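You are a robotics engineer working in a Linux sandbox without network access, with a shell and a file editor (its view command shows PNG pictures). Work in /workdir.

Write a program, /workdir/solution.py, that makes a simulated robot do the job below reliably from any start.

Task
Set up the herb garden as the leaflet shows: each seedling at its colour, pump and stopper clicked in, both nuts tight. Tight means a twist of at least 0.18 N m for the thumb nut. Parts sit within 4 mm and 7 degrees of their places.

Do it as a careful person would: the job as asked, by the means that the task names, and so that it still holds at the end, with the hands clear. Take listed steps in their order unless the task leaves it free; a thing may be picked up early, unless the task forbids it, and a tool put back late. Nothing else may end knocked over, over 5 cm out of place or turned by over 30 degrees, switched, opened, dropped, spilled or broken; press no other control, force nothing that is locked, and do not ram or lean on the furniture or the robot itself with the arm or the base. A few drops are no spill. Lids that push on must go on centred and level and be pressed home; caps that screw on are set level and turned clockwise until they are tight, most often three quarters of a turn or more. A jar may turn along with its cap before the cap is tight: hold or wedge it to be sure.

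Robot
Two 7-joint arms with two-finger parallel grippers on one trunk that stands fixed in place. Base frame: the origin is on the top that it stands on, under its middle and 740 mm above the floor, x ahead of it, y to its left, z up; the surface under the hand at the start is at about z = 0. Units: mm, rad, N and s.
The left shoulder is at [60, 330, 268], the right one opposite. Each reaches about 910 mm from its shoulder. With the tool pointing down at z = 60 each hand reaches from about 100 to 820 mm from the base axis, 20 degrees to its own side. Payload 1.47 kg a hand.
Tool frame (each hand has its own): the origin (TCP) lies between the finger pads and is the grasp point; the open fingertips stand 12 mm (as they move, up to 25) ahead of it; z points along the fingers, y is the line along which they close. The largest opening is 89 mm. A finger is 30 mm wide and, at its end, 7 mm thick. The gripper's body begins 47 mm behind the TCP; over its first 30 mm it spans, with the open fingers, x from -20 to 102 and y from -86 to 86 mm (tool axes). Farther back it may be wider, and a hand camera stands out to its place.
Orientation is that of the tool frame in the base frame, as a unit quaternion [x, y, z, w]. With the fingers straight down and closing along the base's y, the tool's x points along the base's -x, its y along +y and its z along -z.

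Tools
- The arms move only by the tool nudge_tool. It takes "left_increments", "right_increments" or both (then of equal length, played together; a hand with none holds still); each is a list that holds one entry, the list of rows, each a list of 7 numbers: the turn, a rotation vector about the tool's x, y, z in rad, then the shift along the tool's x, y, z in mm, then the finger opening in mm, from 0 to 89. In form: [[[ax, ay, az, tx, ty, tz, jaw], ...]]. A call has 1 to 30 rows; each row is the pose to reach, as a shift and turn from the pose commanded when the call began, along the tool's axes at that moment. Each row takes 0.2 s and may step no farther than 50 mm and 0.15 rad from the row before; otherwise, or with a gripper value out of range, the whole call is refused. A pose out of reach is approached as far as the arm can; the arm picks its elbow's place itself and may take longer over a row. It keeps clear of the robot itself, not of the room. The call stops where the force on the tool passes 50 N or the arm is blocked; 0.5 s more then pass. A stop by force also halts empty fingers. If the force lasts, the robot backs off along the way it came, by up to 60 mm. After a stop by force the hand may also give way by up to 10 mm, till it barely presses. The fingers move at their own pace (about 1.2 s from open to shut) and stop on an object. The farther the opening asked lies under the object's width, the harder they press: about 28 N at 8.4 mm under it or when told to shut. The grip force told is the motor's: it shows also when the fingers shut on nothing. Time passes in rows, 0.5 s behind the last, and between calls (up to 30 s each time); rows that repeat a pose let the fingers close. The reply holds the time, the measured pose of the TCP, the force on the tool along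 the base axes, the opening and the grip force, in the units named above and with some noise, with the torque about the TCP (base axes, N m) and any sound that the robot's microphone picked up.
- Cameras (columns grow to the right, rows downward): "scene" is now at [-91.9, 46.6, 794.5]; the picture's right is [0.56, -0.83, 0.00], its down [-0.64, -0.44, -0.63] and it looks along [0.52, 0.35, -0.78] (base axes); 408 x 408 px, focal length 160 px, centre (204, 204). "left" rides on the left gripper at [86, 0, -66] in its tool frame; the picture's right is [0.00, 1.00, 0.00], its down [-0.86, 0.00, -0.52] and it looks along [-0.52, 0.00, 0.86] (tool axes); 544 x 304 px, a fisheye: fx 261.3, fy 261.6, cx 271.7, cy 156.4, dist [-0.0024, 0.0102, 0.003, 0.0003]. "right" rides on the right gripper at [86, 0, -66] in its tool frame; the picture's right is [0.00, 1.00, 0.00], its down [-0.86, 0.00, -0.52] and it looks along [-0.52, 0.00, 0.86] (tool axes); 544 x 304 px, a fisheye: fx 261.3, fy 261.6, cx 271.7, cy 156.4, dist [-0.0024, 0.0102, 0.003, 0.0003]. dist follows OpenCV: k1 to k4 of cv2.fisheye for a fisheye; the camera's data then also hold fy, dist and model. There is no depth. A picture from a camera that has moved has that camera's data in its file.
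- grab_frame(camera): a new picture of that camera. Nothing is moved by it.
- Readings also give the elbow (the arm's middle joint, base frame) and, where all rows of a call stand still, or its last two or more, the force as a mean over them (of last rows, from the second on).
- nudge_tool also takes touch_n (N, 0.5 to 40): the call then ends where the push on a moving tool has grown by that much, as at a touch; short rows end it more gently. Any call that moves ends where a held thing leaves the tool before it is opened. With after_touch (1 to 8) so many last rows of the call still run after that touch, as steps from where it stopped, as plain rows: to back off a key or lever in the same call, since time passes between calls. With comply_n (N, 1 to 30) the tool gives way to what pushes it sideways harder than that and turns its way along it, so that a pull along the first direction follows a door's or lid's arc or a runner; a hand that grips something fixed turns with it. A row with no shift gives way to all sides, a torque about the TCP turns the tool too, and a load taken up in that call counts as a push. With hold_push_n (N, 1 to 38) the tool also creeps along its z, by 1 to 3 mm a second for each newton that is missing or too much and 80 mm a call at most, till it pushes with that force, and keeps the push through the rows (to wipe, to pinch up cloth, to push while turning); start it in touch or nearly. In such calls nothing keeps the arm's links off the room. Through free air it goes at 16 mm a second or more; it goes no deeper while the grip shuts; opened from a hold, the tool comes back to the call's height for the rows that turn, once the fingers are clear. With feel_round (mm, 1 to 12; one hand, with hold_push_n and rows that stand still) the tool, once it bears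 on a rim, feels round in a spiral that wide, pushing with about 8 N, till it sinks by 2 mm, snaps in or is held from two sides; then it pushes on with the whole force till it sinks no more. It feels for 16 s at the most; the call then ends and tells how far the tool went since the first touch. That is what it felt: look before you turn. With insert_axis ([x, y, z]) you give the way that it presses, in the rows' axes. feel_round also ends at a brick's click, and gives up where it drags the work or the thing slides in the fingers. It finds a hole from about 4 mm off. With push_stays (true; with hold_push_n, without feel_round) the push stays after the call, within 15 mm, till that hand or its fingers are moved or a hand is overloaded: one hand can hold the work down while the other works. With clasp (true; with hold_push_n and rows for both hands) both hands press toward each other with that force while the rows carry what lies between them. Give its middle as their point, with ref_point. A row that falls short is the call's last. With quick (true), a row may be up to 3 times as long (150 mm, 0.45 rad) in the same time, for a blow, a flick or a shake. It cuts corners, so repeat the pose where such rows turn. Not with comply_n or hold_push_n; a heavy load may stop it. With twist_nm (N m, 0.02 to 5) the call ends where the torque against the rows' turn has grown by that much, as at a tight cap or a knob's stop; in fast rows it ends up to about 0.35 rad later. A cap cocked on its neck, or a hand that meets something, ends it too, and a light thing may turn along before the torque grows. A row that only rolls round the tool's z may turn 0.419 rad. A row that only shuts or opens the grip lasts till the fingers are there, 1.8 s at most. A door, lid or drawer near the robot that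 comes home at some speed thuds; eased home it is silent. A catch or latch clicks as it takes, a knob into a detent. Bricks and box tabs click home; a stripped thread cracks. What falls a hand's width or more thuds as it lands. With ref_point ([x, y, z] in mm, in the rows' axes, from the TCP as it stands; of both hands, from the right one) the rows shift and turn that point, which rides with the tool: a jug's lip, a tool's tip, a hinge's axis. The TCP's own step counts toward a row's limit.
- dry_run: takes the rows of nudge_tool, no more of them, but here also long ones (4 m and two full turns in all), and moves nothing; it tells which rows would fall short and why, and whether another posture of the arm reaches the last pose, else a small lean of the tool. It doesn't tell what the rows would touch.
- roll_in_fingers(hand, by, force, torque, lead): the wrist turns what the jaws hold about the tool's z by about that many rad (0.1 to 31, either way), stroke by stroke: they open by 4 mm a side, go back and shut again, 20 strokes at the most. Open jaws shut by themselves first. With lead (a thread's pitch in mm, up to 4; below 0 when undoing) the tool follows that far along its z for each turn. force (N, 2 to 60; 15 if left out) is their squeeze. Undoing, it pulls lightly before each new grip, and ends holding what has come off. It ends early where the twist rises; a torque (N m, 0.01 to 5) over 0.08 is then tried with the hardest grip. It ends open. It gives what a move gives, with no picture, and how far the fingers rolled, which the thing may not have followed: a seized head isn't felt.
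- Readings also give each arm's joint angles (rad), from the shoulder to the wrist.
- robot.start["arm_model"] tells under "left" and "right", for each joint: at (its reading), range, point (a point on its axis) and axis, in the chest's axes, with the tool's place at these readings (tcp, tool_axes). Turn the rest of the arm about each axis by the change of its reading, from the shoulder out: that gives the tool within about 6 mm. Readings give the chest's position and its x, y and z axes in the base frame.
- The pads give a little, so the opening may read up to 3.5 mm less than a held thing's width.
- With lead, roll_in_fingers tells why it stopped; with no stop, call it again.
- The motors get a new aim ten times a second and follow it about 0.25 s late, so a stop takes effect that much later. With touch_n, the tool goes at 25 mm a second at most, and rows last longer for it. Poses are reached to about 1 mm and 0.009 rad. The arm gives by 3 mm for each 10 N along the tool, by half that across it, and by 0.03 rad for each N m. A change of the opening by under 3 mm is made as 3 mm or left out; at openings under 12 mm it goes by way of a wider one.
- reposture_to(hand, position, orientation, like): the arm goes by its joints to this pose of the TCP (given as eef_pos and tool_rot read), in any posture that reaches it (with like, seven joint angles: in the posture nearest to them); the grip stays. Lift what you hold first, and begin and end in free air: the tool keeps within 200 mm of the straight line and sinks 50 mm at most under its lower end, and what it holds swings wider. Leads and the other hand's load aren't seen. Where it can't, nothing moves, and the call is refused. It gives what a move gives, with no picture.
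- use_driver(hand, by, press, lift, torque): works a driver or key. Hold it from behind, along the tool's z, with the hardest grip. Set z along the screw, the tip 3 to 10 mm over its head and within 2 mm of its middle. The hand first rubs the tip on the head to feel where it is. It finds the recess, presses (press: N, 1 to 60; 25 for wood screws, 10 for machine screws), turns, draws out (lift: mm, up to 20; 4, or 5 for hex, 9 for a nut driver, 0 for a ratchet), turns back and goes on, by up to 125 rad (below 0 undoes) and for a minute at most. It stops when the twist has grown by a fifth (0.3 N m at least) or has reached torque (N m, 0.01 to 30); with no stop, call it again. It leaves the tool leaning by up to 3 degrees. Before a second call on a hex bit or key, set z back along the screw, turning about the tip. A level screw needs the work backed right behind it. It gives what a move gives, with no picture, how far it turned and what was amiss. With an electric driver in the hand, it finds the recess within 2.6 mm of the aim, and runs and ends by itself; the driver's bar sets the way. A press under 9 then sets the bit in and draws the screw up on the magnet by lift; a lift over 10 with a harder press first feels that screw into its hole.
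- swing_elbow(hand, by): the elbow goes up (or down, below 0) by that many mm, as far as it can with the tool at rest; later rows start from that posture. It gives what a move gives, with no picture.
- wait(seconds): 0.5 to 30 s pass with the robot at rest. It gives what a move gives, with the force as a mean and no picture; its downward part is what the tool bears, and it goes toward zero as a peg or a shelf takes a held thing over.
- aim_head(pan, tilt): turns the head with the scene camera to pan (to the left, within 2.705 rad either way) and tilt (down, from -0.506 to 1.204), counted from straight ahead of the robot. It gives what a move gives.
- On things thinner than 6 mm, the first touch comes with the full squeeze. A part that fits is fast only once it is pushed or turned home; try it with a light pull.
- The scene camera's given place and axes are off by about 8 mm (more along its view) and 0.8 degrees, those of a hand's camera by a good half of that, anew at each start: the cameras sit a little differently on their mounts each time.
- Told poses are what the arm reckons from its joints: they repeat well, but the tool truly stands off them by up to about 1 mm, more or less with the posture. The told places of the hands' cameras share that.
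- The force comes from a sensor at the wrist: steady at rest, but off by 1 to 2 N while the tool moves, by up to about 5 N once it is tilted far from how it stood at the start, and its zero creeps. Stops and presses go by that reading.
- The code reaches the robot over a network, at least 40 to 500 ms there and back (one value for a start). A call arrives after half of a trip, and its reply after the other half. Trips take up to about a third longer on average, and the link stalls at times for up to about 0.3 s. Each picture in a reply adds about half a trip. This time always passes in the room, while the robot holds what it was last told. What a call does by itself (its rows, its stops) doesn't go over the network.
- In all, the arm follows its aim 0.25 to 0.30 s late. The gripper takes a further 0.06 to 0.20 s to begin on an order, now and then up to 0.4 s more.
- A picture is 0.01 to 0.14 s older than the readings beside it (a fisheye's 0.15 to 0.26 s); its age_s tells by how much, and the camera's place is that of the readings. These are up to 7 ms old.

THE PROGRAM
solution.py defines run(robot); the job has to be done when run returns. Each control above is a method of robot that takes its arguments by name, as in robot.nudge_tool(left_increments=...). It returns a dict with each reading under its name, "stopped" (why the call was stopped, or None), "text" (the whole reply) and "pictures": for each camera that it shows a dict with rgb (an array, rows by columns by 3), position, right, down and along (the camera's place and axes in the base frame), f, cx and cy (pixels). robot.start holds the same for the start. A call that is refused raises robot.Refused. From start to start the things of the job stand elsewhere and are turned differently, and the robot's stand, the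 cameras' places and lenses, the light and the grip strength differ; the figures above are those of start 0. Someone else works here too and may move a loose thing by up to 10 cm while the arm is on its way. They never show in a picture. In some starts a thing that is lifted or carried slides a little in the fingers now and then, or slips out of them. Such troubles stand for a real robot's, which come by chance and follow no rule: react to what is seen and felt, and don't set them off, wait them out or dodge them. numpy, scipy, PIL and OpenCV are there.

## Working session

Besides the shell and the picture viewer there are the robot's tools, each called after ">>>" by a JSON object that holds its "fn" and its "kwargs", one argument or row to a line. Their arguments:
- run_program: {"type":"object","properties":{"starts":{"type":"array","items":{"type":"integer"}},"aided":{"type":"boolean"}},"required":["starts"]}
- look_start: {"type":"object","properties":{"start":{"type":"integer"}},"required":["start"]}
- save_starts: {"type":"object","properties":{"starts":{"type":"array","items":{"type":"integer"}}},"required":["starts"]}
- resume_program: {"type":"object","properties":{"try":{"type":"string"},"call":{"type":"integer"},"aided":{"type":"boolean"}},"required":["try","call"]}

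Start 0 reads:
time_s: 0.0
left_eef_pos: [68.1, 730.4, 306.9]
left_tool_rot: [0.0, 1.0, 0.0, 0.0]
left_contact_force: [0.0, 0.0, 0.0]
left_moment: [0.0, 0.0, 0.0]
left_gripper_width: 88.9
left_grip_force: 0.0
left_joint angles: [-1.513, -0.265, -0.033, 2.089, -0.009, 1.318, 1.599]
left_elbow: [56.9, 304.2, 564.8]
right_eef_pos: [389.8, 39.4, 336.0]
right_tool_rot: [0.001, 1.0, 0.0, 0.0]
right_contact_force: [0.0, 0.0, 0.0]
right_moment: [0.0, 0.0, 0.0]
right_gripper_width: 88.9
right_grip_force: 0.0
right_joint angles: [0.773, 0.058, 0.072, 1.663, -0.005, 1.421, -2.295]
right_elbow: [106.9, -279.2, 558.0]
chest position: [-0.0, -0.1, 267.9]
chest axes: [[1.0, -0.0002, 0.0], [0.0002, 1.0, 0.0], [0.0, 0.0, 1.0]]
head pan, tilt: [0.6, 0.892]
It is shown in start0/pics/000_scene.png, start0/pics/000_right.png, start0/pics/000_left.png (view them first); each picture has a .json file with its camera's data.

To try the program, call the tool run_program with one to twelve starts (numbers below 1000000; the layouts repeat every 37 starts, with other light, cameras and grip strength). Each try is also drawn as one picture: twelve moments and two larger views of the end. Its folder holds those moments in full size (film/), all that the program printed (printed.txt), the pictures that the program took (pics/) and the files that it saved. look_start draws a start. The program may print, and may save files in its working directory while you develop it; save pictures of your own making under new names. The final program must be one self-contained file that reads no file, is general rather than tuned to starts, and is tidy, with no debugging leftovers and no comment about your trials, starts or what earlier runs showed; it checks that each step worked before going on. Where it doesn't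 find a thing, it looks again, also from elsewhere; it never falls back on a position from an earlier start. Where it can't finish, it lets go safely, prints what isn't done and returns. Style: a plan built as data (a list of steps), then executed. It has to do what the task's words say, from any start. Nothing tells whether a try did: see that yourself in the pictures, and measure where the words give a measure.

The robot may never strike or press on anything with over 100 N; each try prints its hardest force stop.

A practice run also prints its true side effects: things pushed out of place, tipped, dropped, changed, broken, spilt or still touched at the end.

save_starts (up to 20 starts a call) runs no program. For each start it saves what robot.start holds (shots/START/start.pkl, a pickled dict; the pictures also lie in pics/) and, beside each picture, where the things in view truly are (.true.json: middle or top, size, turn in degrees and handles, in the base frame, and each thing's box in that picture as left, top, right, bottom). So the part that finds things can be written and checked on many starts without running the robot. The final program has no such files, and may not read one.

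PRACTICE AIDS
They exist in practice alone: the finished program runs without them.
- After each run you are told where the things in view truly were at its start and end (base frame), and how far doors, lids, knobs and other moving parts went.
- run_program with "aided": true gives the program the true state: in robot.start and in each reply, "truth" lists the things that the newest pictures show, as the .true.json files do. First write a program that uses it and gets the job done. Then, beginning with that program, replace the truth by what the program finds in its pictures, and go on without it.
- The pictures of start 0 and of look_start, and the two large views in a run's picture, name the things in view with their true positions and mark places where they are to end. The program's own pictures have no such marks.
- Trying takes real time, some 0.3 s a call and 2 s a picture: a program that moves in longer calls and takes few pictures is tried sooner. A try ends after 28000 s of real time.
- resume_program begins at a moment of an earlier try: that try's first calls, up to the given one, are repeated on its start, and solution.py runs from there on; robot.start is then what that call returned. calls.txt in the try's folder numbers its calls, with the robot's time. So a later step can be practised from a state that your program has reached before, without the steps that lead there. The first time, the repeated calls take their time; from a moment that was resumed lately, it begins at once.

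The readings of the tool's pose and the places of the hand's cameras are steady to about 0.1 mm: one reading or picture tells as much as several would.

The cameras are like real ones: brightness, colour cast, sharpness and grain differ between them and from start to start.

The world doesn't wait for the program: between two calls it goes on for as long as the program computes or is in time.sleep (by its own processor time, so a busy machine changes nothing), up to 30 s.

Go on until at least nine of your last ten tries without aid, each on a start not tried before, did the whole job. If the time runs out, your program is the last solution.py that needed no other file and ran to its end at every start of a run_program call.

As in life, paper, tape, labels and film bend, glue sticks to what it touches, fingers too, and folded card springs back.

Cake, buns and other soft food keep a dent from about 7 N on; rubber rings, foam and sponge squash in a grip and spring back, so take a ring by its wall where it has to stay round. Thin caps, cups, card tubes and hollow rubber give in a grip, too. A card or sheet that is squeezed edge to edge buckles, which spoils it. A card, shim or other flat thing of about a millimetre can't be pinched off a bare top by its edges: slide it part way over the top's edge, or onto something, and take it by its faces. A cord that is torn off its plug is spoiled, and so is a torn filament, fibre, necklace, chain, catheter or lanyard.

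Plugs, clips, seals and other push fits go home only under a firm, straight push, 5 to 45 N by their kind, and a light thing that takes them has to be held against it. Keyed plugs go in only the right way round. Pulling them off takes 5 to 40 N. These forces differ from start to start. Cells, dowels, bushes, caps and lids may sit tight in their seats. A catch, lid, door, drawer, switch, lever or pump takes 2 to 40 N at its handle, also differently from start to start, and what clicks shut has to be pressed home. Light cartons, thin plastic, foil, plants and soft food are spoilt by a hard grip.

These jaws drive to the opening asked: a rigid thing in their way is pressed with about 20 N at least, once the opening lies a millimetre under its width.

```bash
cd /workdir; ls -laR . | head -50; cat start0/pics/*.json; nproc; free -g; python3 -V; pip list 2>/dev/null
```

```text
.:
total 16
drwxr-xr-x  4 agent agent 4096 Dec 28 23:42 .
drwxr-xr-x 22 root  root  4096 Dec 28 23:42 ..
drwxr-xr-x  2 agent agent 4096 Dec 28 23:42 pics
drwxr-xr-x  3 agent agent 4096 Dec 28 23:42 start0

./pics:
total 8
drwxr-xr-x 2 agent agent 4096 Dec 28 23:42 .
drwxr-xr-x 4 agent agent 4096 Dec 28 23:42 ..

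./start0:
total 12
drwxr-xr-x 3 agent agent 4096 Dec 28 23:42 .
drwxr-xr-x 4 agent agent 4096 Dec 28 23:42 ..
drwxr-xr-x 2 agent agent 4096 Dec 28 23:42 pics

./start0/pics:
total 776
drwxr-xr-x 2 agent agent   4096 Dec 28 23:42 .
drwxr-xr-x 3 agent agent   4096 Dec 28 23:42 ..
-rw-r--r-- 1 agent agent    267 Jan  1  1970 000_left.json
-rw-r--r-- 1 agent agent 242905 Jan  1  1970 000_left.png
-rw-r--r-- 1 agent agent    268 Jan  1  1970 000_right.json
-rw-r--r-- 1 agent agent 227697 Jan  1  1970 000_right.png
-rw-r--r-- 1 agent agent    193 Jan  1  1970 000_scene.json
-rw-r--r-- 1 agent agent 296609 Jan  1  1970 000_scene.png
{"position": [-18.0, 730.8, 372.9], "right": [-0.0004, 1.0, -0.0017], "down": [0.8559, 0.0013, 0.517], "along": [0.517, -0.0012, -0.8559], "f": 261.3, "cx": 271.7, "cy": 156.4, "fy": 261.6, "dist": [-0.0024, 0.0102, 0.003, 0.0003], "model": "fisheye", "age_s": 0.162}{"position": [303.6, 40.3, 402.5], "right": [0.0013, 1.0, -0.0015], "down": [0.8556, -0.0003, 0.5177], "along": [0.5177, -0.0018, -0.8556], "f": 261.3, "cx": 271.7, "cy": 156.4, "fy": 261.6, "dist": [-0.0024, 0.0102, 0.003, 0.0003], "model": "fisheye", "age_s": 0.242}{"position": [-91.9, 46.6, 794.5], "right": [0.5641, -0.8257, 0.0], "down": [-0.6429, -0.4393, -0.6274], "along": [0.5181, 0.354, -0.7787], "f": 159.8, "cx": 204.0, "cy": 204.0, "age_s": 0.041}2
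               total        used        free      shared  buff/cache   available
Mem:               3           0           3           0           0           3
Swap:              0           0           0
Python 3.13.15
```

View /workdir/start0/pics/000_scene.png

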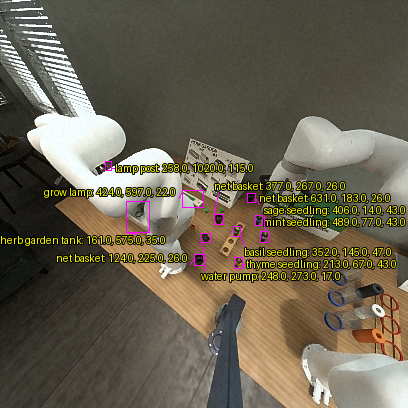

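View /workdir/start0/pics/000_right.png

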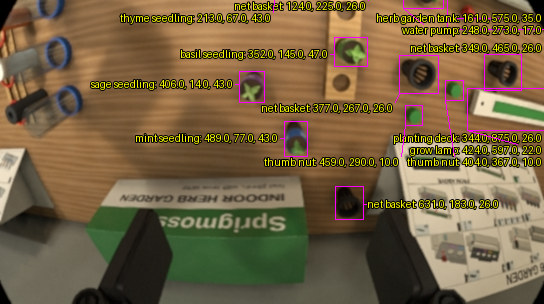

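View /workdir/start0/pics/000_left.png

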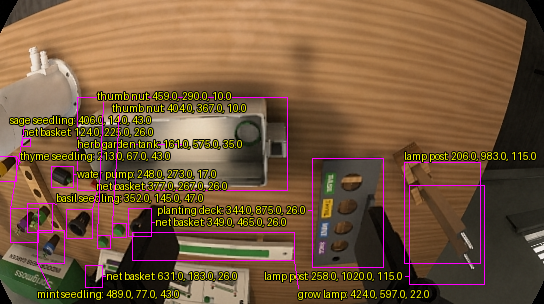

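>>> {"fn": "save_starts", "kwargs": {
  "starts": [0,1,2,3,4,5,6,7,8,9,10,11]
}}

```text
shots/0: start.pkl, pics/000_scene.true.json, pics/000_right.true.json, pics/000_left.true.json
shots/1: start.pkl, pics/000_scene.true.json, pics/000_right.true.json, pics/000_left.true.json
shots/2: start.pkl, pics/000_scene.true.json, pics/000_right.true.json, pics/000_left.true.json
shots/3: start.pkl, pics/000_scene.true.json, pics/000_right.true.json, pics/000_left.true.json
shots/4: start.pkl, pics/000_scene.true.json, pics/000_right.true.json, pics/000_left.true.json
shots/5: start.pkl, pics/000_scene.true.json, pics/000_right.true.json, pics/000_left.true.json
shots/6: start.pkl, pics/000_scene.true.json, pics/000_right.true.json, pics/000_left.true.json
shots/7: start.pkl, pics/000_scene.true.json, pics/000_right.true.json, pics/000_left.true.json
shots/8: start.pkl, pics/000_scene.true.json, pics/000_right.true.json, pics/000_left.true.json
shots/9: start.pkl, pics/000_scene.true.json, pics/000_right.true.json, pics/000_left.true.json
shots/10: start.pkl, pics/000_scene.true.json, pics/000_right.true.json, pics/000_left.true.json
shots/11: start.pkl, pics/000_scene.true.json, pics/000_right.true.json, pics/000_left.true.json
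```

>>> {"fn": "look_start", "kwargs": {
  "start": 1
}}

```text
time_s: 0.0
left_eef_pos: [374.6, 112.7, 332.4]
left_tool_rot: [0.0, 1.0, 0.0, -0.001]
left_contact_force: [0.0, 0.0, 0.0]
left_moment: [0.0, 0.0, 0.0]
left_gripper_width: 88.8
left_grip_force: 0.0
left_joint angles: [0.941, -0.34, -0.279, 2.07, -0.093, 1.403, -2.45]
left_elbow: [42.0, 378.9, 561.1]
right_eef_pos: [336.9, -199.0, 351.8]
right_tool_rot: [0.001, 1.0, 0.0, -0.002]
right_contact_force: [0.0, 0.0, 0.0]
right_moment: [0.0, 0.0, 0.0]
right_gripper_width: 88.8
right_grip_force: 0.1
right_joint angles: [1.082, -0.658, -0.435, 2.197, -0.258, 1.559, -2.405]
right_elbow: [13.1, -464.9, 529.1]
chest position: [0.0, -0.1, 267.9]
chest axes: [[1.0, -0.0002, 0.0], [0.0002, 1.0, 0.0], [0.0, 0.0, 1.0]]
head pan, tilt: [0.258, 1.192]
pictures: runs/002_start1/pics/000_scene.png, runs/002_start1/pics/000_right.png, runs/002_start1/pics/000_left.png
```

```bash
cd /workdir; python3 -c "
import numpy, scipy, cv2, PIL
print(numpy.__version__, scipy.__version__, cv2.__version__, PIL.__version__)
import pkgutil
print([m.name for m in pkgutil.iter_modules() if not m.name.startswith('_')])
"; which gcc g++ cc
```

```text
2.3.5 1.16.1 4.12.0 12.3.0
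['cv2', 'robot_link', 'abc', 'antigravity', 'argparse', 'ast', 'asyncio', 'base64', 'bdb', 'bisect', 'bz2', 'cProfile', 'calendar', 'cmd', 'code', 'codecs', 'codeop', 'collections', 'colorsys', 'compileall', 'concurrent', 'configparser', 'contextlib', 'contextvars', 'copy', 'copyreg', 'csv', 'ctypes', 'curses', 'dataclasses', 'datetime', 'dbm', 'decimal', 'difflib', 'dis', 'doctest', 'email', 'encodings', 'ensurepip', 'enum', 'filecmp', 'fileinput', 'fnmatch', 'fractions', 'ftplib', 'functools', 'genericpath', 'getopt', 'getpass', 'gettext', 'glob', 'graphlib', 'gzip', 'hashlib', 'heapq', 'hmac', 'html', 'http', 'idlelib', 'imaplib', 'importlib', 'inspect', 'io', 'ipaddress', 'json', 'keyword', 'linecache', 'locale', 'logging', 'lzma', 'mailbox', 'mimetypes', 'modulefinder', 'multiprocessing', 'netrc', 'ntpath', 'nturl2path', 'numbers', 'opcode', 'operator', 'optparse', 'os', 'pathlib', 'pdb', 'pickle', 'pickletools', 'pkgutil', 'platform', 'plistlib', 'poplib', 'posixpath', 'pprint', 'profile', 'pstats', 'pty', 'py_compile', 'pyclbr', 'pydoc', 'pydoc_data', 'queue', 'quopri', 'random', 're', 'reprlib', 'rlcompleter', 'runpy', 'sched', 'secrets', 'selectors', 'shelve', 'shlex', 'shutil', 'signal', 'site', 'smtplib', 'socket', 'socketserver', 'sqlite3', 'sre_compile', 'sre_constants', 'sre_parse', 'ssl', 'stat', 'statistics', 'string', 'stringprep', 'struct', 'subprocess', 'symtable', 'sysconfig', 'tabnanny', 'tarfile', 'tempfile', 'test', 'textwrap', 'this', 'threading', 'timeit', 'tkinter', 'token', 'tokenize', 'tomllib', 'trace', 'traceback', 'tracemalloc', 'tty', 'turtle', 'turtledemo', 'types', 'typing', 'unittest', 'urllib', 'uuid', 'venv', 'warnings', 'wave', 'weakref', 'webbrowser', 'wsgiref', 'xml', 'xmlrpc', 'zipapp', 'zipfile', 'zipimport', 'zoneinfo', 'array',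 'binascii', 'cmath', 'fcntl', 'grp', 'math', 'mmap', 'pyexpat', 'readline', 'resource', 'select', 'syslog', 'termios', 'unicodedata', 'xxlimited', 'xxlimited_35', 'xxsubtype', 'zlib', 'OpenGL', 'PIL', 'absl', 'etils', 'fsspec', 'glfw', 'importlib_resources', 'mujoco', 'numpy', 'scipy', 'typing_extensions', 'zipp']which: no gcc in (/usr/local/sbin:/usr/local/bin:/usr/sbin:/usr/bin:/sbin:/bin)
which: no g++ in (/usr/local/sbin:/usr/local/bin:/usr/sbin:/usr/bin:/sbin:/bin)
which: no cc in (/usr/local/sbin:/usr/local/bin:/usr/sbin:/usr/bin:/sbin:/bin)
```

```bash
cd /workdir; cat shots/0/pics/000_scene.true.json; echo; cat shots/0/pics/000_left.true.json; echo; python3 -c "
import pickle
s=pickle.load(open('shots/0/start.pkl','rb'))
for k,v in s.items():
    if k=='pictures':
        for c,p in v.items(): print(c,{a:(b.shape if hasattr(b,'shape') else b) for a,b in p.items()})
    else: print(k,v)
"
```

```text
{"time_s": 0.0, "things": [{"name": "herb garden tank", "centre": [161.0, 575.0, 35.0], "size": [356.0, 117.0, 70.0], "yaw": 91.0, "tilt": 0, "foot_top_z": [0.0, 70.0], "box": [126, 201, 149, 232]}, {"name": "planting deck", "centre": [344.0, 875.0, 26.0], "size": [290.0, 106.0, 24.0], "yaw": 2.0, "tilt": 0, "foot_top_z": [14.0, 38.0]}, {"name": "net basket", "centre": [349.0, 465.0, 26.0], "size": [46.0, 46.0, 51.0], "yaw": -6.0, "tilt": 0, "foot_top_z": [0.0, 51.0]}, {"name": "basil seedling", "centre": [352.0, 145.0, 47.0], "size": [33.0, 33.0, 86.0], "yaw": -90.0, "tilt": 0, "foot_top_z": [4.0, 90.0], "box": [233, 226, 240, 236]}, {"name": "net basket", "centre": [124.0, 225.0, 26.0], "size": [46.0, 46.0, 51.0], "yaw": -143.0, "tilt": 0, "foot_top_z": [0.0, 51.0], "box": [194, 254, 204, 265]}, {"name": "thyme seedling", "centre": [213.0, 67.0, 43.0], "size": [33.0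, 33.0, 86.0], "yaw": -91.0, "tilt": 0, "foot_top_z": [0.0, 86.0], "box": [234, 257, 242, 268]}, {"name": "net basket", "centre": [631.0, 183.0, 26.0], "size": [46.0, 46.0, 51.0], "yaw": 172.0, "tilt": 0, "foot_top_z": [0.0, 51.0], "box": [247, 193, 255, 202]}, {"name": "mint seedling", "centre": [489.0, 77.0, 43.0], "size": [33.0, 33.0, 86.0], "yaw": -167.0, "tilt": 0, "foot_top_z": [0.0, 86.0], "box": [255, 215, 262, 225]}, {"name": "net basket", "centre": [377.0, 267.0, 26.0], "size": [46.0, 46.0, 51.0], "yaw": -20.0, "tilt": 0, "foot_top_z": [0.0, 51.0], "box": [214, 214, 223, 224]}, {"name": "sage seedling", "centre": [406.0, 14.0, 43.0], "size": [33.0, 33.0, 86.0], "yaw": 127.0, "tilt": 0, "foot_top_z": [0.0, 86.0], "box": [260, 231, 268, 242]}, {"name": "lamp post", "centre": [206.0, 983.0, 115.0], "size": [16.0, 16.0, 218.0], "yaw": -55.0, "tilt": 0, "foot_top_z": [6.0, 224.0]}, {"name": "lamp post", "centre": [258.0, 1020.0, 115.0], "size": [16.0, 16.0, 218.0], "yaw": -55.0, "tilt": 0, "foot_top_z": [6.0, 224.0], "box": [105, 161, 111, 170]}, {"name": "grow lamp", "centre": [424.0, 597.0, 22.0], "size": [360.0, 46.0, 16.0], "yaw": -92.0, "tilt": 0, "foot_top_z": [14.0, 30.0], "box": [182, 190, 203, 207]}, {"name": "water pump", "centre": [248.0, 273.0, 17.0], "size": [34.0, 34.0, 46.0], "yaw": -116.0, "tilt": 90, "foot_top_z": [0.0, 34.0], "box": [201, 233, 210, 242]}, {"name": "thumb nut", "centre": [404.0, 367.0, 10.0], "size": [28.0, 28.0, 19.0], "yaw": 96.0, "tilt": 0, "foot_top_z": [0.0, 19.0]}, {"name": "thumb nut", "centre": [459.0, 290.0, 10.0], "size": [28.0, 28.0, 19.0], "yaw": -168.0, "tilt": 0, "foot_top_z": [0.0, 19.0]}]}
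{"time_s": 0.0, "things": [{"name": "herb garden tank", "centre": [161.0, 575.0, 35.0], "size": [356.0, 117.0, 70.0], "yaw": 91.0, "tilt": 0, "foot_top_z": [0.0, 70.0], "box": [77, 97, 287, 190]}, {"name": "planting deck", "centre": [344.0, 875.0, 26.0], "size": [290.0, 106.0, 24.0], "yaw": 2.0, "tilt": 0, "foot_top_z": [14.0, 38.0], "box": [312, 158, 383, 267]}, {"name": "net basket", "centre": [349.0, 465.0, 26.0], "size": [46.0, 46.0, 51.0], "yaw": -6.0, "tilt": 0, "foot_top_z": [0.0, 51.0], "box": [128, 208, 151, 236]}, {"name": "basil seedling", "centre": [352.0, 145.0, 47.0], "size": [33.0, 33.0, 86.0], "yaw": -90.0, "tilt": 0, "foot_top_z": [4.0, 90.0], "box": [27, 203, 52, 232]}, {"name": "net basket", "centre": [124.0, 225.0, 26.0], "size": [46.0, 46.0, 51.0], "yaw": -143.0, "tilt": 0, "foot_top_z": [0.0, 51.0], "box": [22, 138, 30, 146]}, {"name": "thyme seedling", "centre": [213.0, 67.0, 43.0], "size": [33.0, 33.0, 86.0], "yaw": -91.0, "tilt": 0, "foot_top_z": [0.0, 86.0], "box": [-10, 156, 16, 181]}, {"name": "net basket", "centre": [631.0, 183.0, 26.0], "size": [46.0, 46.0, 51.0], "yaw": 172.0, "tilt": 0, "foot_top_z": [0.0, 51.0], "box": [85, 265, 102, 287]}, {"name": "mint seedling", "centre": [489.0, 77.0, 43.0], "size": [33.0, 33.0, 86.0], "yaw": -167.0, "tilt": 0, "foot_top_z": [0.0, 86.0], "box": [37, 230, 64, 263]}, {"name": "net basket", "centre": [377.0, 267.0, 26.0], "size": [46.0, 46.0, 51.0], "yaw": -20.0, "tilt": 0, "foot_top_z": [0.0, 51.0], "box": [66, 209, 92, 238]}, {"name": "sage seedling", "centre": [406.0, 14.0, 43.0], "size": [33.0, 33.0, 86.0], "yaw": 127.0, "tilt": 0, "foot_top_z": [0.0, 86.0], "box": [10, 208, 38, 242]}, {"name": "lamp post", "centre": [206.0, 983.0, 115.0], "size": [16.0, 16.0, 218.0], "yaw": -55.0, "tilt": 0, "foot_top_z":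 [6.0, 224.0], "box": [404, 162, 480, 263]}, {"name": "lamp post", "centre": [258.0, 1020.0, 115.0], "size": [16.0, 16.0, 218.0], "yaw": -55.0, "tilt": 0, "foot_top_z": [6.0, 224.0], "box": [409, 185, 484, 284]}, {"name": "grow lamp", "centre": [424.0, 597.0, 22.0], "size": [360.0, 46.0, 16.0], "yaw": -92.0, "tilt": 0, "foot_top_z": [14.0, 30.0], "box": [132, 232, 294, 260]}, {"name": "water pump", "centre": [248.0, 273.0, 17.0], "size": [34.0, 34.0, 46.0], "yaw": -116.0, "tilt": 90, "foot_top_z": [0.0, 34.0], "box": [51, 166, 73, 187]}, {"name": "thumb nut", "centre": [404.0, 367.0, 10.0], "size": [28.0, 28.0, 19.0], "yaw": 96.0, "tilt": 0, "foot_top_z": [0.0, 19.0], "box": [112, 223, 126, 237]}, {"name": "thumb nut", "centre": [459.0, 290.0, 10.0], "size": [28.0, 28.0, 19.0], "yaw": -168.0, "tilt": 0, "foot_top_z": [0.0, 19.0], "box": [97, 235, 110, 248]}]}
stopped None
text time_s: 0.0
left_eef_pos: [68.1, 730.4, 306.9]
left_tool_rot: [0.0, 1.0, 0.0, 0.0]
left_contact_force: [0.0, 0.0, 0.0]
left_moment: [0.0, 0.0, 0.0]
left_gripper_width: 88.9
left_grip_force: 0.0
left_joint angles: [-1.513, -0.265, -0.033, 2.089, -0.009, 1.318, 1.599]
left_elbow: [56.9, 304.2, 564.8]
right_eef_pos: [389.8, 39.4, 336.0]
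right_tool_rot: [0.001, 1.0, 0.0, 0.0]
right_contact_force: [0.0, 0.0, 0.0]
right_moment: [0.0, 0.0, 0.0]
right_gripper_width: 88.9
right_grip_force: 0.0
right_joint angles: [0.773, 0.058, 0.072, 1.663, -0.005, 1.421, -2.295]
right_elbow: [106.9, -279.2, 558.0]
chest position: [-0.0, -0.1, 267.9]
chest axes: [[1.0, -0.0002, 0.0], [0.0002, 1.0, 0.0], [0.0, 0.0, 1.0]]
head pan, tilt: [0.6, 0.892]
time_s 0.0
left_eef_pos [68.1, 730.4, 306.9]
left_tool_rot [0.0, 1.0, 0.0, 0.0]
left_contact_force [0.0, 0.0, 0.0]
left_moment [0.0, 0.0, 0.0]
left_gripper_width 88.9
left_grip_force 0.0
left_joint angles [-1.513, -0.265, -0.033, 2.089, -0.009, 1.318, 1.599]
left_elbow [56.9, 304.2, 564.8]
right_eef_pos [389.8, 39.4, 336.0]
right_tool_rot [0.001, 1.0, 0.0, 0.0]
right_contact_force [0.0, 0.0, 0.0]
right_moment [0.0, 0.0, 0.0]
right_gripper_width 88.9
right_grip_force 0.0
right_joint angles [0.773, 0.058, 0.072, 1.663, -0.005, 1.421, -2.295]
right_elbow [106.9, -279.2, 558.0]
chest position [-0.0, -0.1, 267.9]
chest axes [[1.0, -0.0002, 0.0], [0.0002, 1.0, 0.0], [0.0, 0.0, 1.0]]
head pan, tilt [0.6, 0.892]
scene {'position': (3,), 'right': (3,), 'down': (3,), 'along': (3,), 'f': 159.8, 'cx': 204.0, 'cy': 204.0, 'age_s': 0.041, 'rgb': (408, 408, 3)}
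right {'position': (3,), 'right': (3,), 'down': (3,), 'along': (3,), 'f': 261.3, 'cx': 271.7, 'cy': 156.4, 'fy': 261.6, 'dist': (4,), 'model': 'fisheye', 'age_s': 0.242, 'rgb': (304, 544, 3)}
left {'position': (3,), 'right': (3,), 'down': (3,), 'along': (3,), 'f': 261.3, 'cx': 271.7, 'cy': 156.4, 'fy': 261.6, 'dist': (4,), 'model': 'fisheye', 'age_s': 0.162, 'rgb': (304, 544, 3)}
arm_model {'left': {'at': [-1.51372, -0.26616, -0.03246, 2.08986, -0.00942, 1.31842, 1.59959], 'range': [[-3.05433, 3.05433], [-2.02458, 2.05949], [-3.05433, 3.05433], [-0.05236, 3.15905], [-3.05433, 3.05433], [-1.65806, 3.10669], [-3.05433, 3.05433]], 'point': [[60.0, 330.0, 0.0], [60.0, 330.0, 0.0], [55.6, 253.1, 282.7], [56.8, 303.7, 296.5], [65.9, 654.6, 285.8], [65.9, 654.6, 285.8], [68.0, 730.5, 188.7]], 'axis': [[0.0, 0.0, -1.0], [-0.9984, 0.0571, 0.0], [0.015, 0.2625, -0.9648], [-0.9996, 0.0257, -0.0085], [-0.0271, -0.9678, 0.2505], [-0.9996, 0.0281, 0.0005], [0.0006, 0.0007, 1.0]], 'slides': [False, False, False, False, False, False, False], 'tcp': [67.9, 730.4, 38.9], 'tool_axes': [[-1.0, -0.0006, 0.0006], [-0.0006, 1.0, -0.0007], [-0.0006, -0.0007, -1.0]]}, 'right': {'at': [0.77301, 0.05725, 0.07208, 1.66382, -0.00436, 1.4207, -2.29511], 'range': [[-3.05433, 3.05433], [-2.02458, 2.05949], [-3.05433, 3.05433], [-0.05236, 3.15905], [-3.05433, 3.05433], [-1.65806, 3.10669], [-3.05433, 3.05433]], 'point': [[60.0, -330.0, 0.0], [60.0, -330.0, 0.0], [72.0, -318.3, 292.6], [106.8, -279.1, 289.6], [339.4, -17.2, 314.9], [339.4, -17.2, 314.9], [389.8, 39.7, 217.9]], 'axis': [[0.0, 0.0, 1.0], [-0.6983, 0.7158, 0.0], [0.041, 0.04, 0.9984], [-0.7479, 0.6638, 0.0041], [0.6558, 0.7399, -0.1497], [-0.7484, 0.6633, -0.0002], [0.0001, -0.0003, -1.0]], 'slides': [False, False, False, False, False, False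, False], 'tcp': [389.8, 39.6, 68.1], 'tool_axes': [[-1.0, 0.0008, -0.0001], [0.0008, 1.0, -0.0003], [0.0001, -0.0003, -1.0]]}}
```

View /workdir/runs/002_start1/pics/000_scene.png

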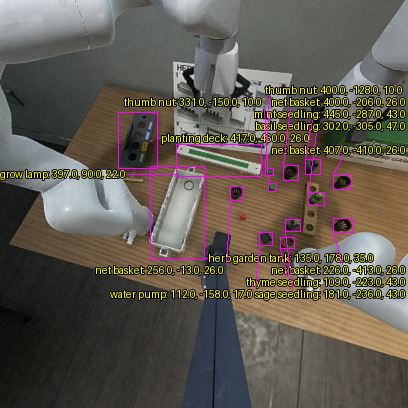

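View /workdir/runs/002_start1/pics/000_left.png

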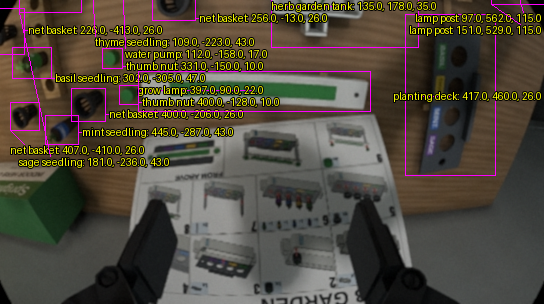

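>>> {"fn": "save_starts", "kwargs": {
  "starts": [12,13,14,15,16,17,18,19,20,21,22,23,24,25,26]
}}

```text
shots/12: start.pkl, pics/000_scene.true.json, pics/000_right.true.json, pics/000_left.true.json
shots/13: start.pkl, pics/000_scene.true.json, pics/000_right.true.json, pics/000_left.true.json
shots/14: start.pkl, pics/000_scene.true.json, pics/000_right.true.json, pics/000_left.true.json
shots/15: start.pkl, pics/000_scene.true.json, pics/000_right.true.json, pics/000_left.true.json
shots/16: start.pkl, pics/000_scene.true.json, pics/000_right.true.json, pics/000_left.true.json
shots/17: start.pkl, pics/000_scene.true.json, pics/000_right.true.json, pics/000_left.true.json
shots/18: start.pkl, pics/000_scene.true.json, pics/000_right.true.json, pics/000_left.true.json
shots/19: start.pkl, pics/000_scene.true.json, pics/000_right.true.json, pics/000_left.true.json
shots/20: start.pkl, pics/000_scene.true.json, pics/000_right.true.json, pics/000_left.true.json
shots/21: start.pkl, pics/000_scene.true.json, pics/000_right.true.json, pics/000_left.true.json
shots/22: start.pkl, pics/000_scene.true.json, pics/000_right.true.json, pics/000_left.true.json
shots/23: start.pkl, pics/000_scene.true.json, pics/000_right.true.json, pics/000_left.true.json
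shots/24: start.pkl, pics/000_scene.true.json, pics/000_right.true.json, pics/000_left.true.json
shots/25: start.pkl, pics/000_scene.true.json, pics/000_right.true.json, pics/000_left.true.json
shots/26: start.pkl, pics/000_scene.true.json, pics/000_right.true.json, pics/000_left.true.json
```

```bash
cd /workdir; mkdir -p tools; cat > tools/lay.py <<'E'
import json,glob,pickle,sys
for s in range(0,37):
    try: st=pickle.load(open(f'shots/{s}/start.pkl','rb'))
    except: continue
    T={}
    for f in glob.glob(f'shots/{s}/pics/*.true.json'):
        for t in json.load(open(f))['things']:
            T[(t['name'],tuple(t['centre']))]=t
    print('---',s,st['left_eef_pos'],st['right_eef_pos'],st['head pan, tilt'],st['chest position'])
    print('; '.join(f"{t['name'].split()[-1] if 'seedl' not in t['name'] else t['name'].split()[0]} {[int(c) for c in t['centre']]} y{int(t['yaw'])}"+(f" t{t['tilt']}" if t['tilt'] else '') for k,t in sorted(T.items())))
E
python3 tools/lay.py
```

```text
--- 0 [68.1, 730.4, 306.9] [389.8, 39.4, 336.0] [0.6, 0.892] [-0.0, -0.1, 267.9]
basil [352, 145, 47] y-90; lamp [424, 597, 22] y-92; tank [161, 575, 35] y91; post [206, 983, 115] y-55; post [258, 1020, 115] y-55; mint [489, 77, 43] y-167; basket [124, 225, 26] y-143; basket [349, 465, 26] y-6; basket [377, 267, 26] y-20; basket [631, 183, 26] y172; deck [344, 875, 26] y2; sage [406, 14, 43] y127; nut [404, 367, 10] y96; nut [459, 290, 10] y-168; thyme [213, 67, 43] y-91; pump [248, 273, 17] y-116 t90
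--- 1 [374.6, 112.7, 332.4] [336.9, -199.0, 351.8] [0.258, 1.192] [0.0, -0.1, 267.9]
basil [302, -305, 47] y-90; lamp [397, 90, 22] y-93; tank [135, 178, 35] y0; post [97, 562, 115] y-121; post [151, 529, 115] y-121; mint [445, -287, 43] y8; basket [226, -413, 26] y170; basket [256, -13, 26] y162; basket [400, -206, 26] y-150; basket [407, -410, 26] y-52; deck [417, 460, 26] y8; sage [181, -236, 43] y160; nut [331, -150, 10] y-102; nut [400, -128, 10] y-159; thyme [109, -223, 43] y-21; pump [112, -158, 17] y37 t90
--- 2 [354.1, 167.6, 335.0] [381.9, -86.4, 291.5] [0.478, 1.077] [0.1, -0.0, 267.9]
basil [360, -155, 47] y-91; lamp [452, 280, 22] y99; tank [297, 259, 35] y-97; post [149, 682, 115] y-61; post [205, 713, 115] y-61; mint [498, -197, 43] y-147; basket [134, -43, 26] y179; basket [235, -62, 26] y-10; basket [333, -259, 26] y-3; basket [544, -100, 26] y-3; deck [386, 560, 26] y-7; sage [306, -154, 47] y-91; nut [401, 36, 10] y-113; nut [557, -20, 10] y93; thyme [252, -153, 47] y-91; pump [254, 22, 23] y-58
--- 3 [389.0, 44.8, 284.4] [478.4, -390.6, 290.3] [0.042, 1.114] [0.2, 0.1, 267.9]
basil [352, -355, 47] y-90; lamp [434, 89, 22] y-90; tank [241, 78, 35] y120; post [352, 450, 115] y-85; post [416, 456, 115] y-85; mint [515, -468, 43] y132; basket [58, -195, 26] y-93; basket [168, -217, 26] y27; basket [394, -471, 26] y-167; basket [580, -257, 26] y104; deck [346, 347, 26] y1; sage [292, -257, 43] y125; nut [397, -159, 10] y-21; nut [480, -142, 10] y-75; thyme [244, -355, 47] y-90; pump [308, -150, 17] y-31 t90
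--- 4 [448.3, 491.6, 278.3] [489.9, 14.0, 275.1] [0.689, 1.037] [0.1, 0.1, 268.0]
basil [524, 101, 43] y-52; lamp [444, 444, 22] y-96; tank [202, 543, 35] y13; post [265, 892, 115] y-95; post [328, 886, 115] y-95; mint [412, 45, 47] y-90; basket [330, 174, 26] y142; basket [356, 319, 26] y135; basket [536, 173, 26] y47; basket [612, 151, 26] y2; deck [463, 775, 26] y0; sage [304, 46, 47] y-90; nut [396, 194, 10] y-9; nut [461, 169, 10] y173; thyme [142, 82, 43] y-152; pump [243, 137, 17] y-4 t90
--- 5 [437.1, 152.2, 275.9] [421.6, -191.6, 305.6] [0.295, 1.166] [0.2, 0.1, 268.0]
basil [407, -222, 47] y-89; lamp [466, 155, 22] y-87; tank [251, 175, 35] y64; post [211, 600, 115] y-85; post [274, 606, 115] y-85; mint [415, -305, 43] y157; basket [159, -73, 26] y-159; basket [217, -372, 26] y-86; basket [532, -95, 26] y110; basket [630, -130, 26] y78; deck [349, 491, 26] y0; sage [353, -223, 47] y-89; nut [315, -75, 10] y-16; nut [423, -61, 10] y-124; thyme [264, -186, 43] y-116; pump [49, -95, 17] y55 t90
--- 6 [462.2, -19.8, 329.4] [374.2, -531.4, 297.6] [-0.241, 1.014] [-0.0, -0.1, 268.0]
basil [776, -487, 43] y-115; lamp [486, -71, 22] y-47; tank [272, -234, 35] y-53; post [138, 146, 115] y-49; post [186, 188, 115] y-49; mint [847, -376, 43] y-109; basket [469, -474, 26] y144; basket [486, -577, 26] y-95; basket [576, -352, 26] y-71; basket [670, -574, 26] y-162; deck [216, 80, 26] y46; sage [674, -465, 47] y-45; nut [636, -289, 10] y-104; nut [673, -230, 10] y63; thyme [636, -503, 47] y-45; pump [519, -387, 17] y130 t90
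--- 7 [393.5, 242.0, 311.5] [365.8, -139.6, 350.5] [0.412, 1.063] [-0.0, 0.1, 268.1]
basil [380, -263, 43] y-55; lamp [440, 267, 22] y-97; tank [291, 267, 35] y-91; post [290, 673, 115] y-78; post [352, 687, 115] y-78; mint [406, -155, 47] y-90; basket [79, 136, 26] y-58; basket [312, -78, 26] y-162; basket [518, -15, 26] y76; basket [596, -100, 26] y-156; deck [148, 541, 23] y-173 t4; sage [298, -155, 47] y-90; nut [375, -19, 10] y-87; nut [426, -29, 10] y9; thyme [113, -68, 43] y150; pump [223, 10, 17] y140 t90
--- 8 [410.9, 212.6, 316.0] [425.3, -182.0, 257.3] [0.396, 1.08] [0.0, -0.0, 268.1]
basil [352, -205, 47] y-90; lamp [412, 190, 22] y-93; tank [251, 241, 35] y-79; post [236, 653, 115] y-115; post [294, 626, 115] y-115; mint [546, -239, 43] y105; basket [134, 12, 26] y104; basket [167, -157, 26] y53; basket [350, -82, 26] y-74; basket [437, -39, 26] y131; deck [341, 501, 26] y-1; sage [298, -205, 47] y-90; nut [341, 3, 10] y-59; nut [583, -114, 10] y-25; thyme [287, -121, 43] y84; pump [193, -79, 17] y-24 t90
--- 9 [389.6, 441.0, 348.9] [389.6, 38.6, 277.3] [0.55, 1.124] [-0.0, -0.0, 268.0]
basil [338, -43, 43] y8; lamp [368, 400, 22] y-89; tank [251, 400, 35] y-87; post [215, 820, 115] y-64; post [273, 849, 115] y-64; mint [334, 88, 43] y-116; basket [-21, 132, 26] y162; basket [96, 210, 26] y155; basket [412, -104, 26] y-66; basket [462, 37, 26] y-151; deck [304, 677, 26] y174; sage [245, -72, 43] y-16; nut [336, 177, 10] y-174; nut [400, 153, 10] y84; thyme [81, -82, 43] y-110; pump [214, 125, 17] y27 t90
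--- 10 [357.3, 160.7, 345.3] [447.5, -117.8, 278.0] [0.419, 1.155] [-0.1, 0.1, 267.9]
basil [309, -268, 43] y-173; lamp [416, 279, 22] y84; tank [276, 268, 35] y85; post [200, 672, 115] y-58; post [255, 706, 115] y-58; mint [398, -227, 43] y-88; basket [101, 56, 26] y-57; basket [383, -32, 26] y-31; basket [563, 36, 26] y132; basket [600, -49, 26] y93; deck [340, 557, 26] y-2; sage [128, -135, 43] y76; nut [431, 54, 10] y-1; nut [469, -168, 10] y-75; thyme [114, -79, 43] y97; pump [228, 10, 23] y-60
--- 11 [442.8, 244.3, 306.9] [368.8, -131.4, 341.2] [0.351, 1.094] [-0.0, 0.1, 267.9]
basil [324, -162, 47] y-89; lamp [422, 294, 22] y88; tank [300, 230, 35] y-87; post [407, 685, 115] y-93; post [470, 681, 115] y-93; mint [493, -101, 43] y-169; basket [151, -36, 26] y151; basket [181, 220, 26] y69; basket [492, -235, 26] y86; basket [585, -62, 26] y71; deck [369, 571, 26] y-2; sage [366, -103, 43] y73; nut [400, -48, 10] y151; nut [458, -27, 10] y-47; thyme [56, -189, 43] y-37; pump [113, 54, 17] y-52 t90
--- 12 [324.0, 219.9, 362.9] [442.7, -134.8, 265.8] [0.382, 1.091] [0.1, -0.2, 268.1]
basil [352, -155, 47] y-90; lamp [445, 207, 22] y-90; tank [323, 248, 35] y-95; post [249, 681, 115] y-85; post [313, 687, 115] y-85; mint [500, -118, 43] y-149; basket [93, -111, 26] y-170; basket [259, -276, 26] y-63; basket [335, -62, 26] y178; basket [518, -256, 26] y133; deck [328, 541, 26] y174; sage [194, -89, 43] y-7; nut [426, -24, 10] y171; nut [573, -90, 10] y-75; thyme [244, -155, 47] y-90; pump [227, -19, 23] y-81
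--- 13 [68.2, 730.1, 346.4] [462.2, 18.7, 310.8] [0.707, 1.047] [-0.1, 0.1, 268.1]
basil [477, 99, 43] y163; lamp [447, 543, 22] y-90; tank [198, 595, 35] y-157; post [337, 990, 115] y-87; post [401, 994, 115] y-87; mint [396, 50, 43] y168; basket [97, 198, 26] y-57; basket [159, 402, 26] y40; basket [334, 400, 26] y118; basket [431, 280, 26] y146; deck [247, 838, 26] y-13 t4; sage [300, 14, 43] y24; nut [345, 303, 10] y-10; nut [474, 188, 10] y-28; thyme [209, 33, 43] y77; pump [189, 294, 17] y25 t90
--- 14 [405.1, 419.5, 263.3] [384.5, 76.3, 334.0] [0.845, 1.131] [0.0, -0.1, 268.1]
basil [402, 70, 43] y156; stopper [429, 343, 13] y-81; lamp [417, 586, 17] y103 t3; tank [117, 629, 35] y-156; post [171, 987, 115] y-104; mint [484, 151, 43] y-35; basket [97, 222, 26] y113; basket [307, 448, 26] y109; basket [435, 277, 26] y-19; basket [521, 248, 26] y56; deck [345, 846, 26] y1; sage [295, 129, 43] y-10; nut [337, 356, 10] y177; nut [508, 322, 10] y32; thyme [103, 65, 43] y79; pump [283, 377, 17] y77 t90
--- 15 [369.9, 127.6, 346.0] [396.6, -237.9, 276.8] [0.262, 1.159] [0.0, 0.1, 267.9]
basil [352, -255, 47] y-90; lamp [413, 170, 22] y-91; tank [304, 185, 35] y-89; post [329, 585, 115] y-115; post [387, 558, 115] y-115; mint [353, -340, 43] y48; basket [350, -161, 26] y-130; basket [440, -153, 26] y-59; basket [492, -312, 26] y67; basket [523, -179, 26] y153; deck [313, 447, 26] y-1; sage [184, -294, 43] y-92; nut [486, -76, 10] y-45; nut [593, -111, 10] y67; thyme [244, -255, 47] y-90; pump [189, -118, 17] y165 t90
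--- 16 [347.7, 538.4, 366.6] [461.9, 30.8, 285.2] [0.627, 1.073] [0.1, -0.0, 268.1]
basil [381, 41, 47] y-88; lamp [447, 486, 22] y-87; tank [186, 540, 35] y166; post [265, 916, 115] y-112; post [324, 892, 115] y-112; mint [435, 43, 47] y-88; basket [132, 239, 26] y146; basket [273, 299, 26] y69; basket [362, 383, 26] y-67; basket [531, 43, 26] y-93; deck [395, 753, 25] y1 t3; sage [327, 40, 47] y-88; nut [340, 319, 10] y-59; nut [467, 193, 10] y-104; thyme [144, 29, 43] y-38; pump [179, 316, 17] y71 t90
--- 17 [69.1, 730.3, 364.7] [462.2, 20.3, 298.6] [0.592, 1.052] [0.0, 0.1, 268.1]
basil [311, 162, 43] y102; lamp [372, 486, 22] y-89; tank [247, 517, 35] y-92; post [168, 935, 115] y-77; post [230, 950, 115] y-77; mint [385, 156, 43] y151; basket [38, 457, 26] y123; basket [461, 237, 26] y-38; basket [511, 143, 26] y-38; basket [562, 228, 26] y48; deck [105, 702, 12] y89; sage [248, 95, 47] y-90; nut [326, 226, 10] y-90; nut [477, 306, 10] y-98; thyme [288, -23, 43] y-167; pump [177, 239, 17] y-6 t90
--- 18 [406.5, 222.5, 320.6] [381.5, -88.2, 346.8] [0.351, 1.044] [0.1, 0.2, 268.0]
basil [357, -214, 43] y-82; lamp [430, 179, 22] y-90; tank [261, 274, 35] y100; post [356, 680, 115] y-98; post [419, 671, 115] y-98; mint [419, -231, 43] y-133; basket [204, -230, 26] y-118; basket [354, -15, 26] y-132; basket [513, -43, 26] y-85; basket [615, -107, 26] y-72; deck [362, 560, 26] y-5; sage [300, -139, 47] y-92; nut [330, 52, 10] y-112; nut [424, -46, 10] y-31; thyme [246, -137, 47] y-92; pump [95, 60, 17] y145 t90
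--- 19 [374.4, 114.9, 355.9] [415.0, -206.1, 314.8] [0.297, 1.122] [-0.1, -0.1, 268.0]
basil [276, -207, 43] y-6; lamp [449, 151, 22] y-91; tank [316, 169, 35] y-84; post [305, 587, 115] y-119; post [361, 556, 115] y-119; mint [408, -224, 43] y-27; basket [129, 149, 26] y-21; basket [164, -154, 26] y143; basket [554, -181, 26] y75; basket [569, -256, 26] y-19; deck [391, 441, 26] y4; sage [204, -260, 43] y177; nut [336, -111, 10] y-74; nut [417, -108, 10] y-88; thyme [52, -103, 43] y152; pump [176, -30, 17] y-168 t90
--- 20 [376.4, 108.3, 340.2] [420.2, -329.6, 273.9] [0.264, 1.091] [-0.2, -0.2, 267.9]
basil [307, -307, 43] y75; lamp [402, 158, 21] y-95 t13; tank [214, 145, 35] y-91; post [248, 588, 115] y-114; post [307, 562, 115] y-114; mint [521, -54, 43] y-133; basket [186, -339, 26] y-81; basket [449, -356, 26] y-17; basket [450, -109, 26] y33; basket [514, -277, 26] y163; deck [317, 446, 26] y-3; sage [267, -151, 43] y124; nut [345, -152, 10] y-55; nut [524, -114, 10] y23; thyme [141, -102, 43] y-137; pump [203, -138, 23] y-56
--- 21 [390.5, 336.0, 291.3] [382.6, -85.1, 329.9] [0.442, 1.098] [0.0, 0.1, 267.8]
basil [383, -153, 47] y-88; lamp [468, 243, 22] y84; tank [307, 261, 35] y-94; post [197, 663, 115] y-70; post [257, 686, 115] y-70; mint [437, -152, 47] y-88; basket [135, 59, 26] y56; basket [172, 197, 26] y119; basket [301, -246, 26] y-80; basket [378, -74, 26] y154; deck [405, 544, 26] y-3; sage [199, -198, 43] y-111; nut [333, 8, 10] y-108; nut [455, 13, 10] y67; thyme [112, -128, 43] y129; pump [178, -28, 17] y-83 t90
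--- 22 [68.9, 730.3, 357.4] [389.2, 43.8, 285.8] [0.764, 1.007] [-0.2, 0.0, 268.0]
basil [292, 24, 43] y98; lamp [455, 576, 22] y-86; tank [128, 675, 35] y3; post [151, 949, 115] y-75; post [213, 965, 115] y-75; mint [512, 188, 47] y-93; basket [264, 362, 26] y119; basket [272, 465, 26] y-141; basket [362, 416, 26] y139; basket [489, 68, 26] y166; deck [420, 878, 26] y9; sage [323, 129, 43] y-172; nut [447, 283, 10] y154; nut [495, 357, 10] y-32; thyme [169, 170, 43] y5; pump [123, 439, 17] y24 t90
--- 23 [447.1, 119.2, 283.5] [549.7, -330.2, 284.0] [0.29, 1.105] [-0.1, 0.0, 268.0]
basil [352, -205, 47] y-90; lamp [439, 201, 19] y81 t19; tank [130, 203, 35] y0; post [350, 655, 115] y-124; post [404, 620, 115] y-124; mint [348, -340, 43] y25; basket [167, 62, 26] y0; basket [258, -134, 26] y-104; basket [415, -97, 26] y173; basket [536, -197, 26] y6; deck [285, 490, 25] y12 t5; sage [455, -262, 43] y-179; nut [472, -37, 10] y-2; nut [490, -90, 10] y-148; thyme [146, -237, 43] y-88; pump [194, -103, 17] y-95 t90
--- 24 [421.9, 482.5, 290.0] [388.6, 51.1, 321.9] [0.689, 1.065] [-0.0, -0.1, 268.1]
basil [352, 45, 47] y-90; lamp [452, 499, 22] y-85; tank [159, 520, 35] y177; post [335, 903, 115] y-124; post [388, 867, 115] y-124; mint [587, 142, 43] y-42; basket [251, 142, 26] y-99; basket [255, 334, 26] y-54; basket [394, 137, 26] y-71; basket [476, 51, 26] y-97; deck [355, 750, 26] y0; sage [202, -15, 43] y-8; nut [376, 282, 10] y-3; nut [574, 204, 10] y11; thyme [79, 116, 43] y-49; pump [164, 258, 17] y28 t90
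--- 25 [372.5, 120.5, 301.8] [452.9, -282.0, 259.1] [0.274, 1.1] [0.1, -0.1, 268.0]
basil [381, -284, 43] y62; lamp [435, 139, 22] y-89; tank [306, 163, 35] y-94; post [193, 588, 115] y-74; post [255, 605, 115] y-74; mint [512, -289, 43] y-13; basket [171, 217, 26] y145; basket [180, -70, 26] y24; basket [237, -153, 26] y-4; basket [616, -137, 26] y30; deck [377, 446, 26] y-176; sage [343, -349, 43] y46; nut [344, -101, 10] y80; nut [398, -128, 10] y-12; thyme [226, -344, 43] y-160; pump [105, -106, 17] y-63 t90
--- 26 [476.0, 292.2, 261.4] [385.7, -64.6, 337.3] [0.332, 1.108] [0.1, 0.1, 268.0]
basil [311, -160, 47] y-90; lamp [390, 238, 22] y-90; tank [262, 265, 35] y-93; post [338, 658, 115] y-95; post [402, 653, 115] y-95; mint [377, -282, 43] y-71; basket [10, 192, 26] y-80; basket [59, -169, 26] y131; basket [242, -248, 26] y-151; basket [546, -127, 26] y127; deck [187, 527, 26] y-178; sage [208, -80, 43] y-177; nut [318, 37, 10] y35; nut [322, -26, 10] y-144; thyme [198, 4, 43] y105; pump [110, 145, 17] y-89 t90
```

>>> {"fn": "save_starts", "kwargs": {
  "starts": [27,28,29,30,31,32,33,34,35,36]
}}

```text
shots/27: start.pkl, pics/000_scene.true.json, pics/000_right.true.json, pics/000_left.true.json
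shots/28: start.pkl, pics/000_scene.true.json, pics/000_right.true.json, pics/000_left.true.json
shots/29: start.pkl, pics/000_scene.true.json, pics/000_right.true.json, pics/000_left.true.json
shots/30: start.pkl, pics/000_scene.true.json, pics/000_right.true.json, pics/000_left.true.json
shots/31: start.pkl, pics/000_scene.true.json, pics/000_right.true.json, pics/000_left.true.json
shots/32: start.pkl, pics/000_scene.true.json, pics/000_right.true.json, pics/000_left.true.json
shots/33: start.pkl, pics/000_scene.true.json, pics/000_right.true.json, pics/000_left.true.json
shots/34: start.pkl, pics/000_scene.true.json, pics/000_right.true.json, pics/000_left.true.json
shots/35: start.pkl, pics/000_scene.true.json, pics/000_right.true.json, pics/000_left.true.json
shots/36: start.pkl, pics/000_scene.true.json, pics/000_right.true.json, pics/000_left.true.json
```

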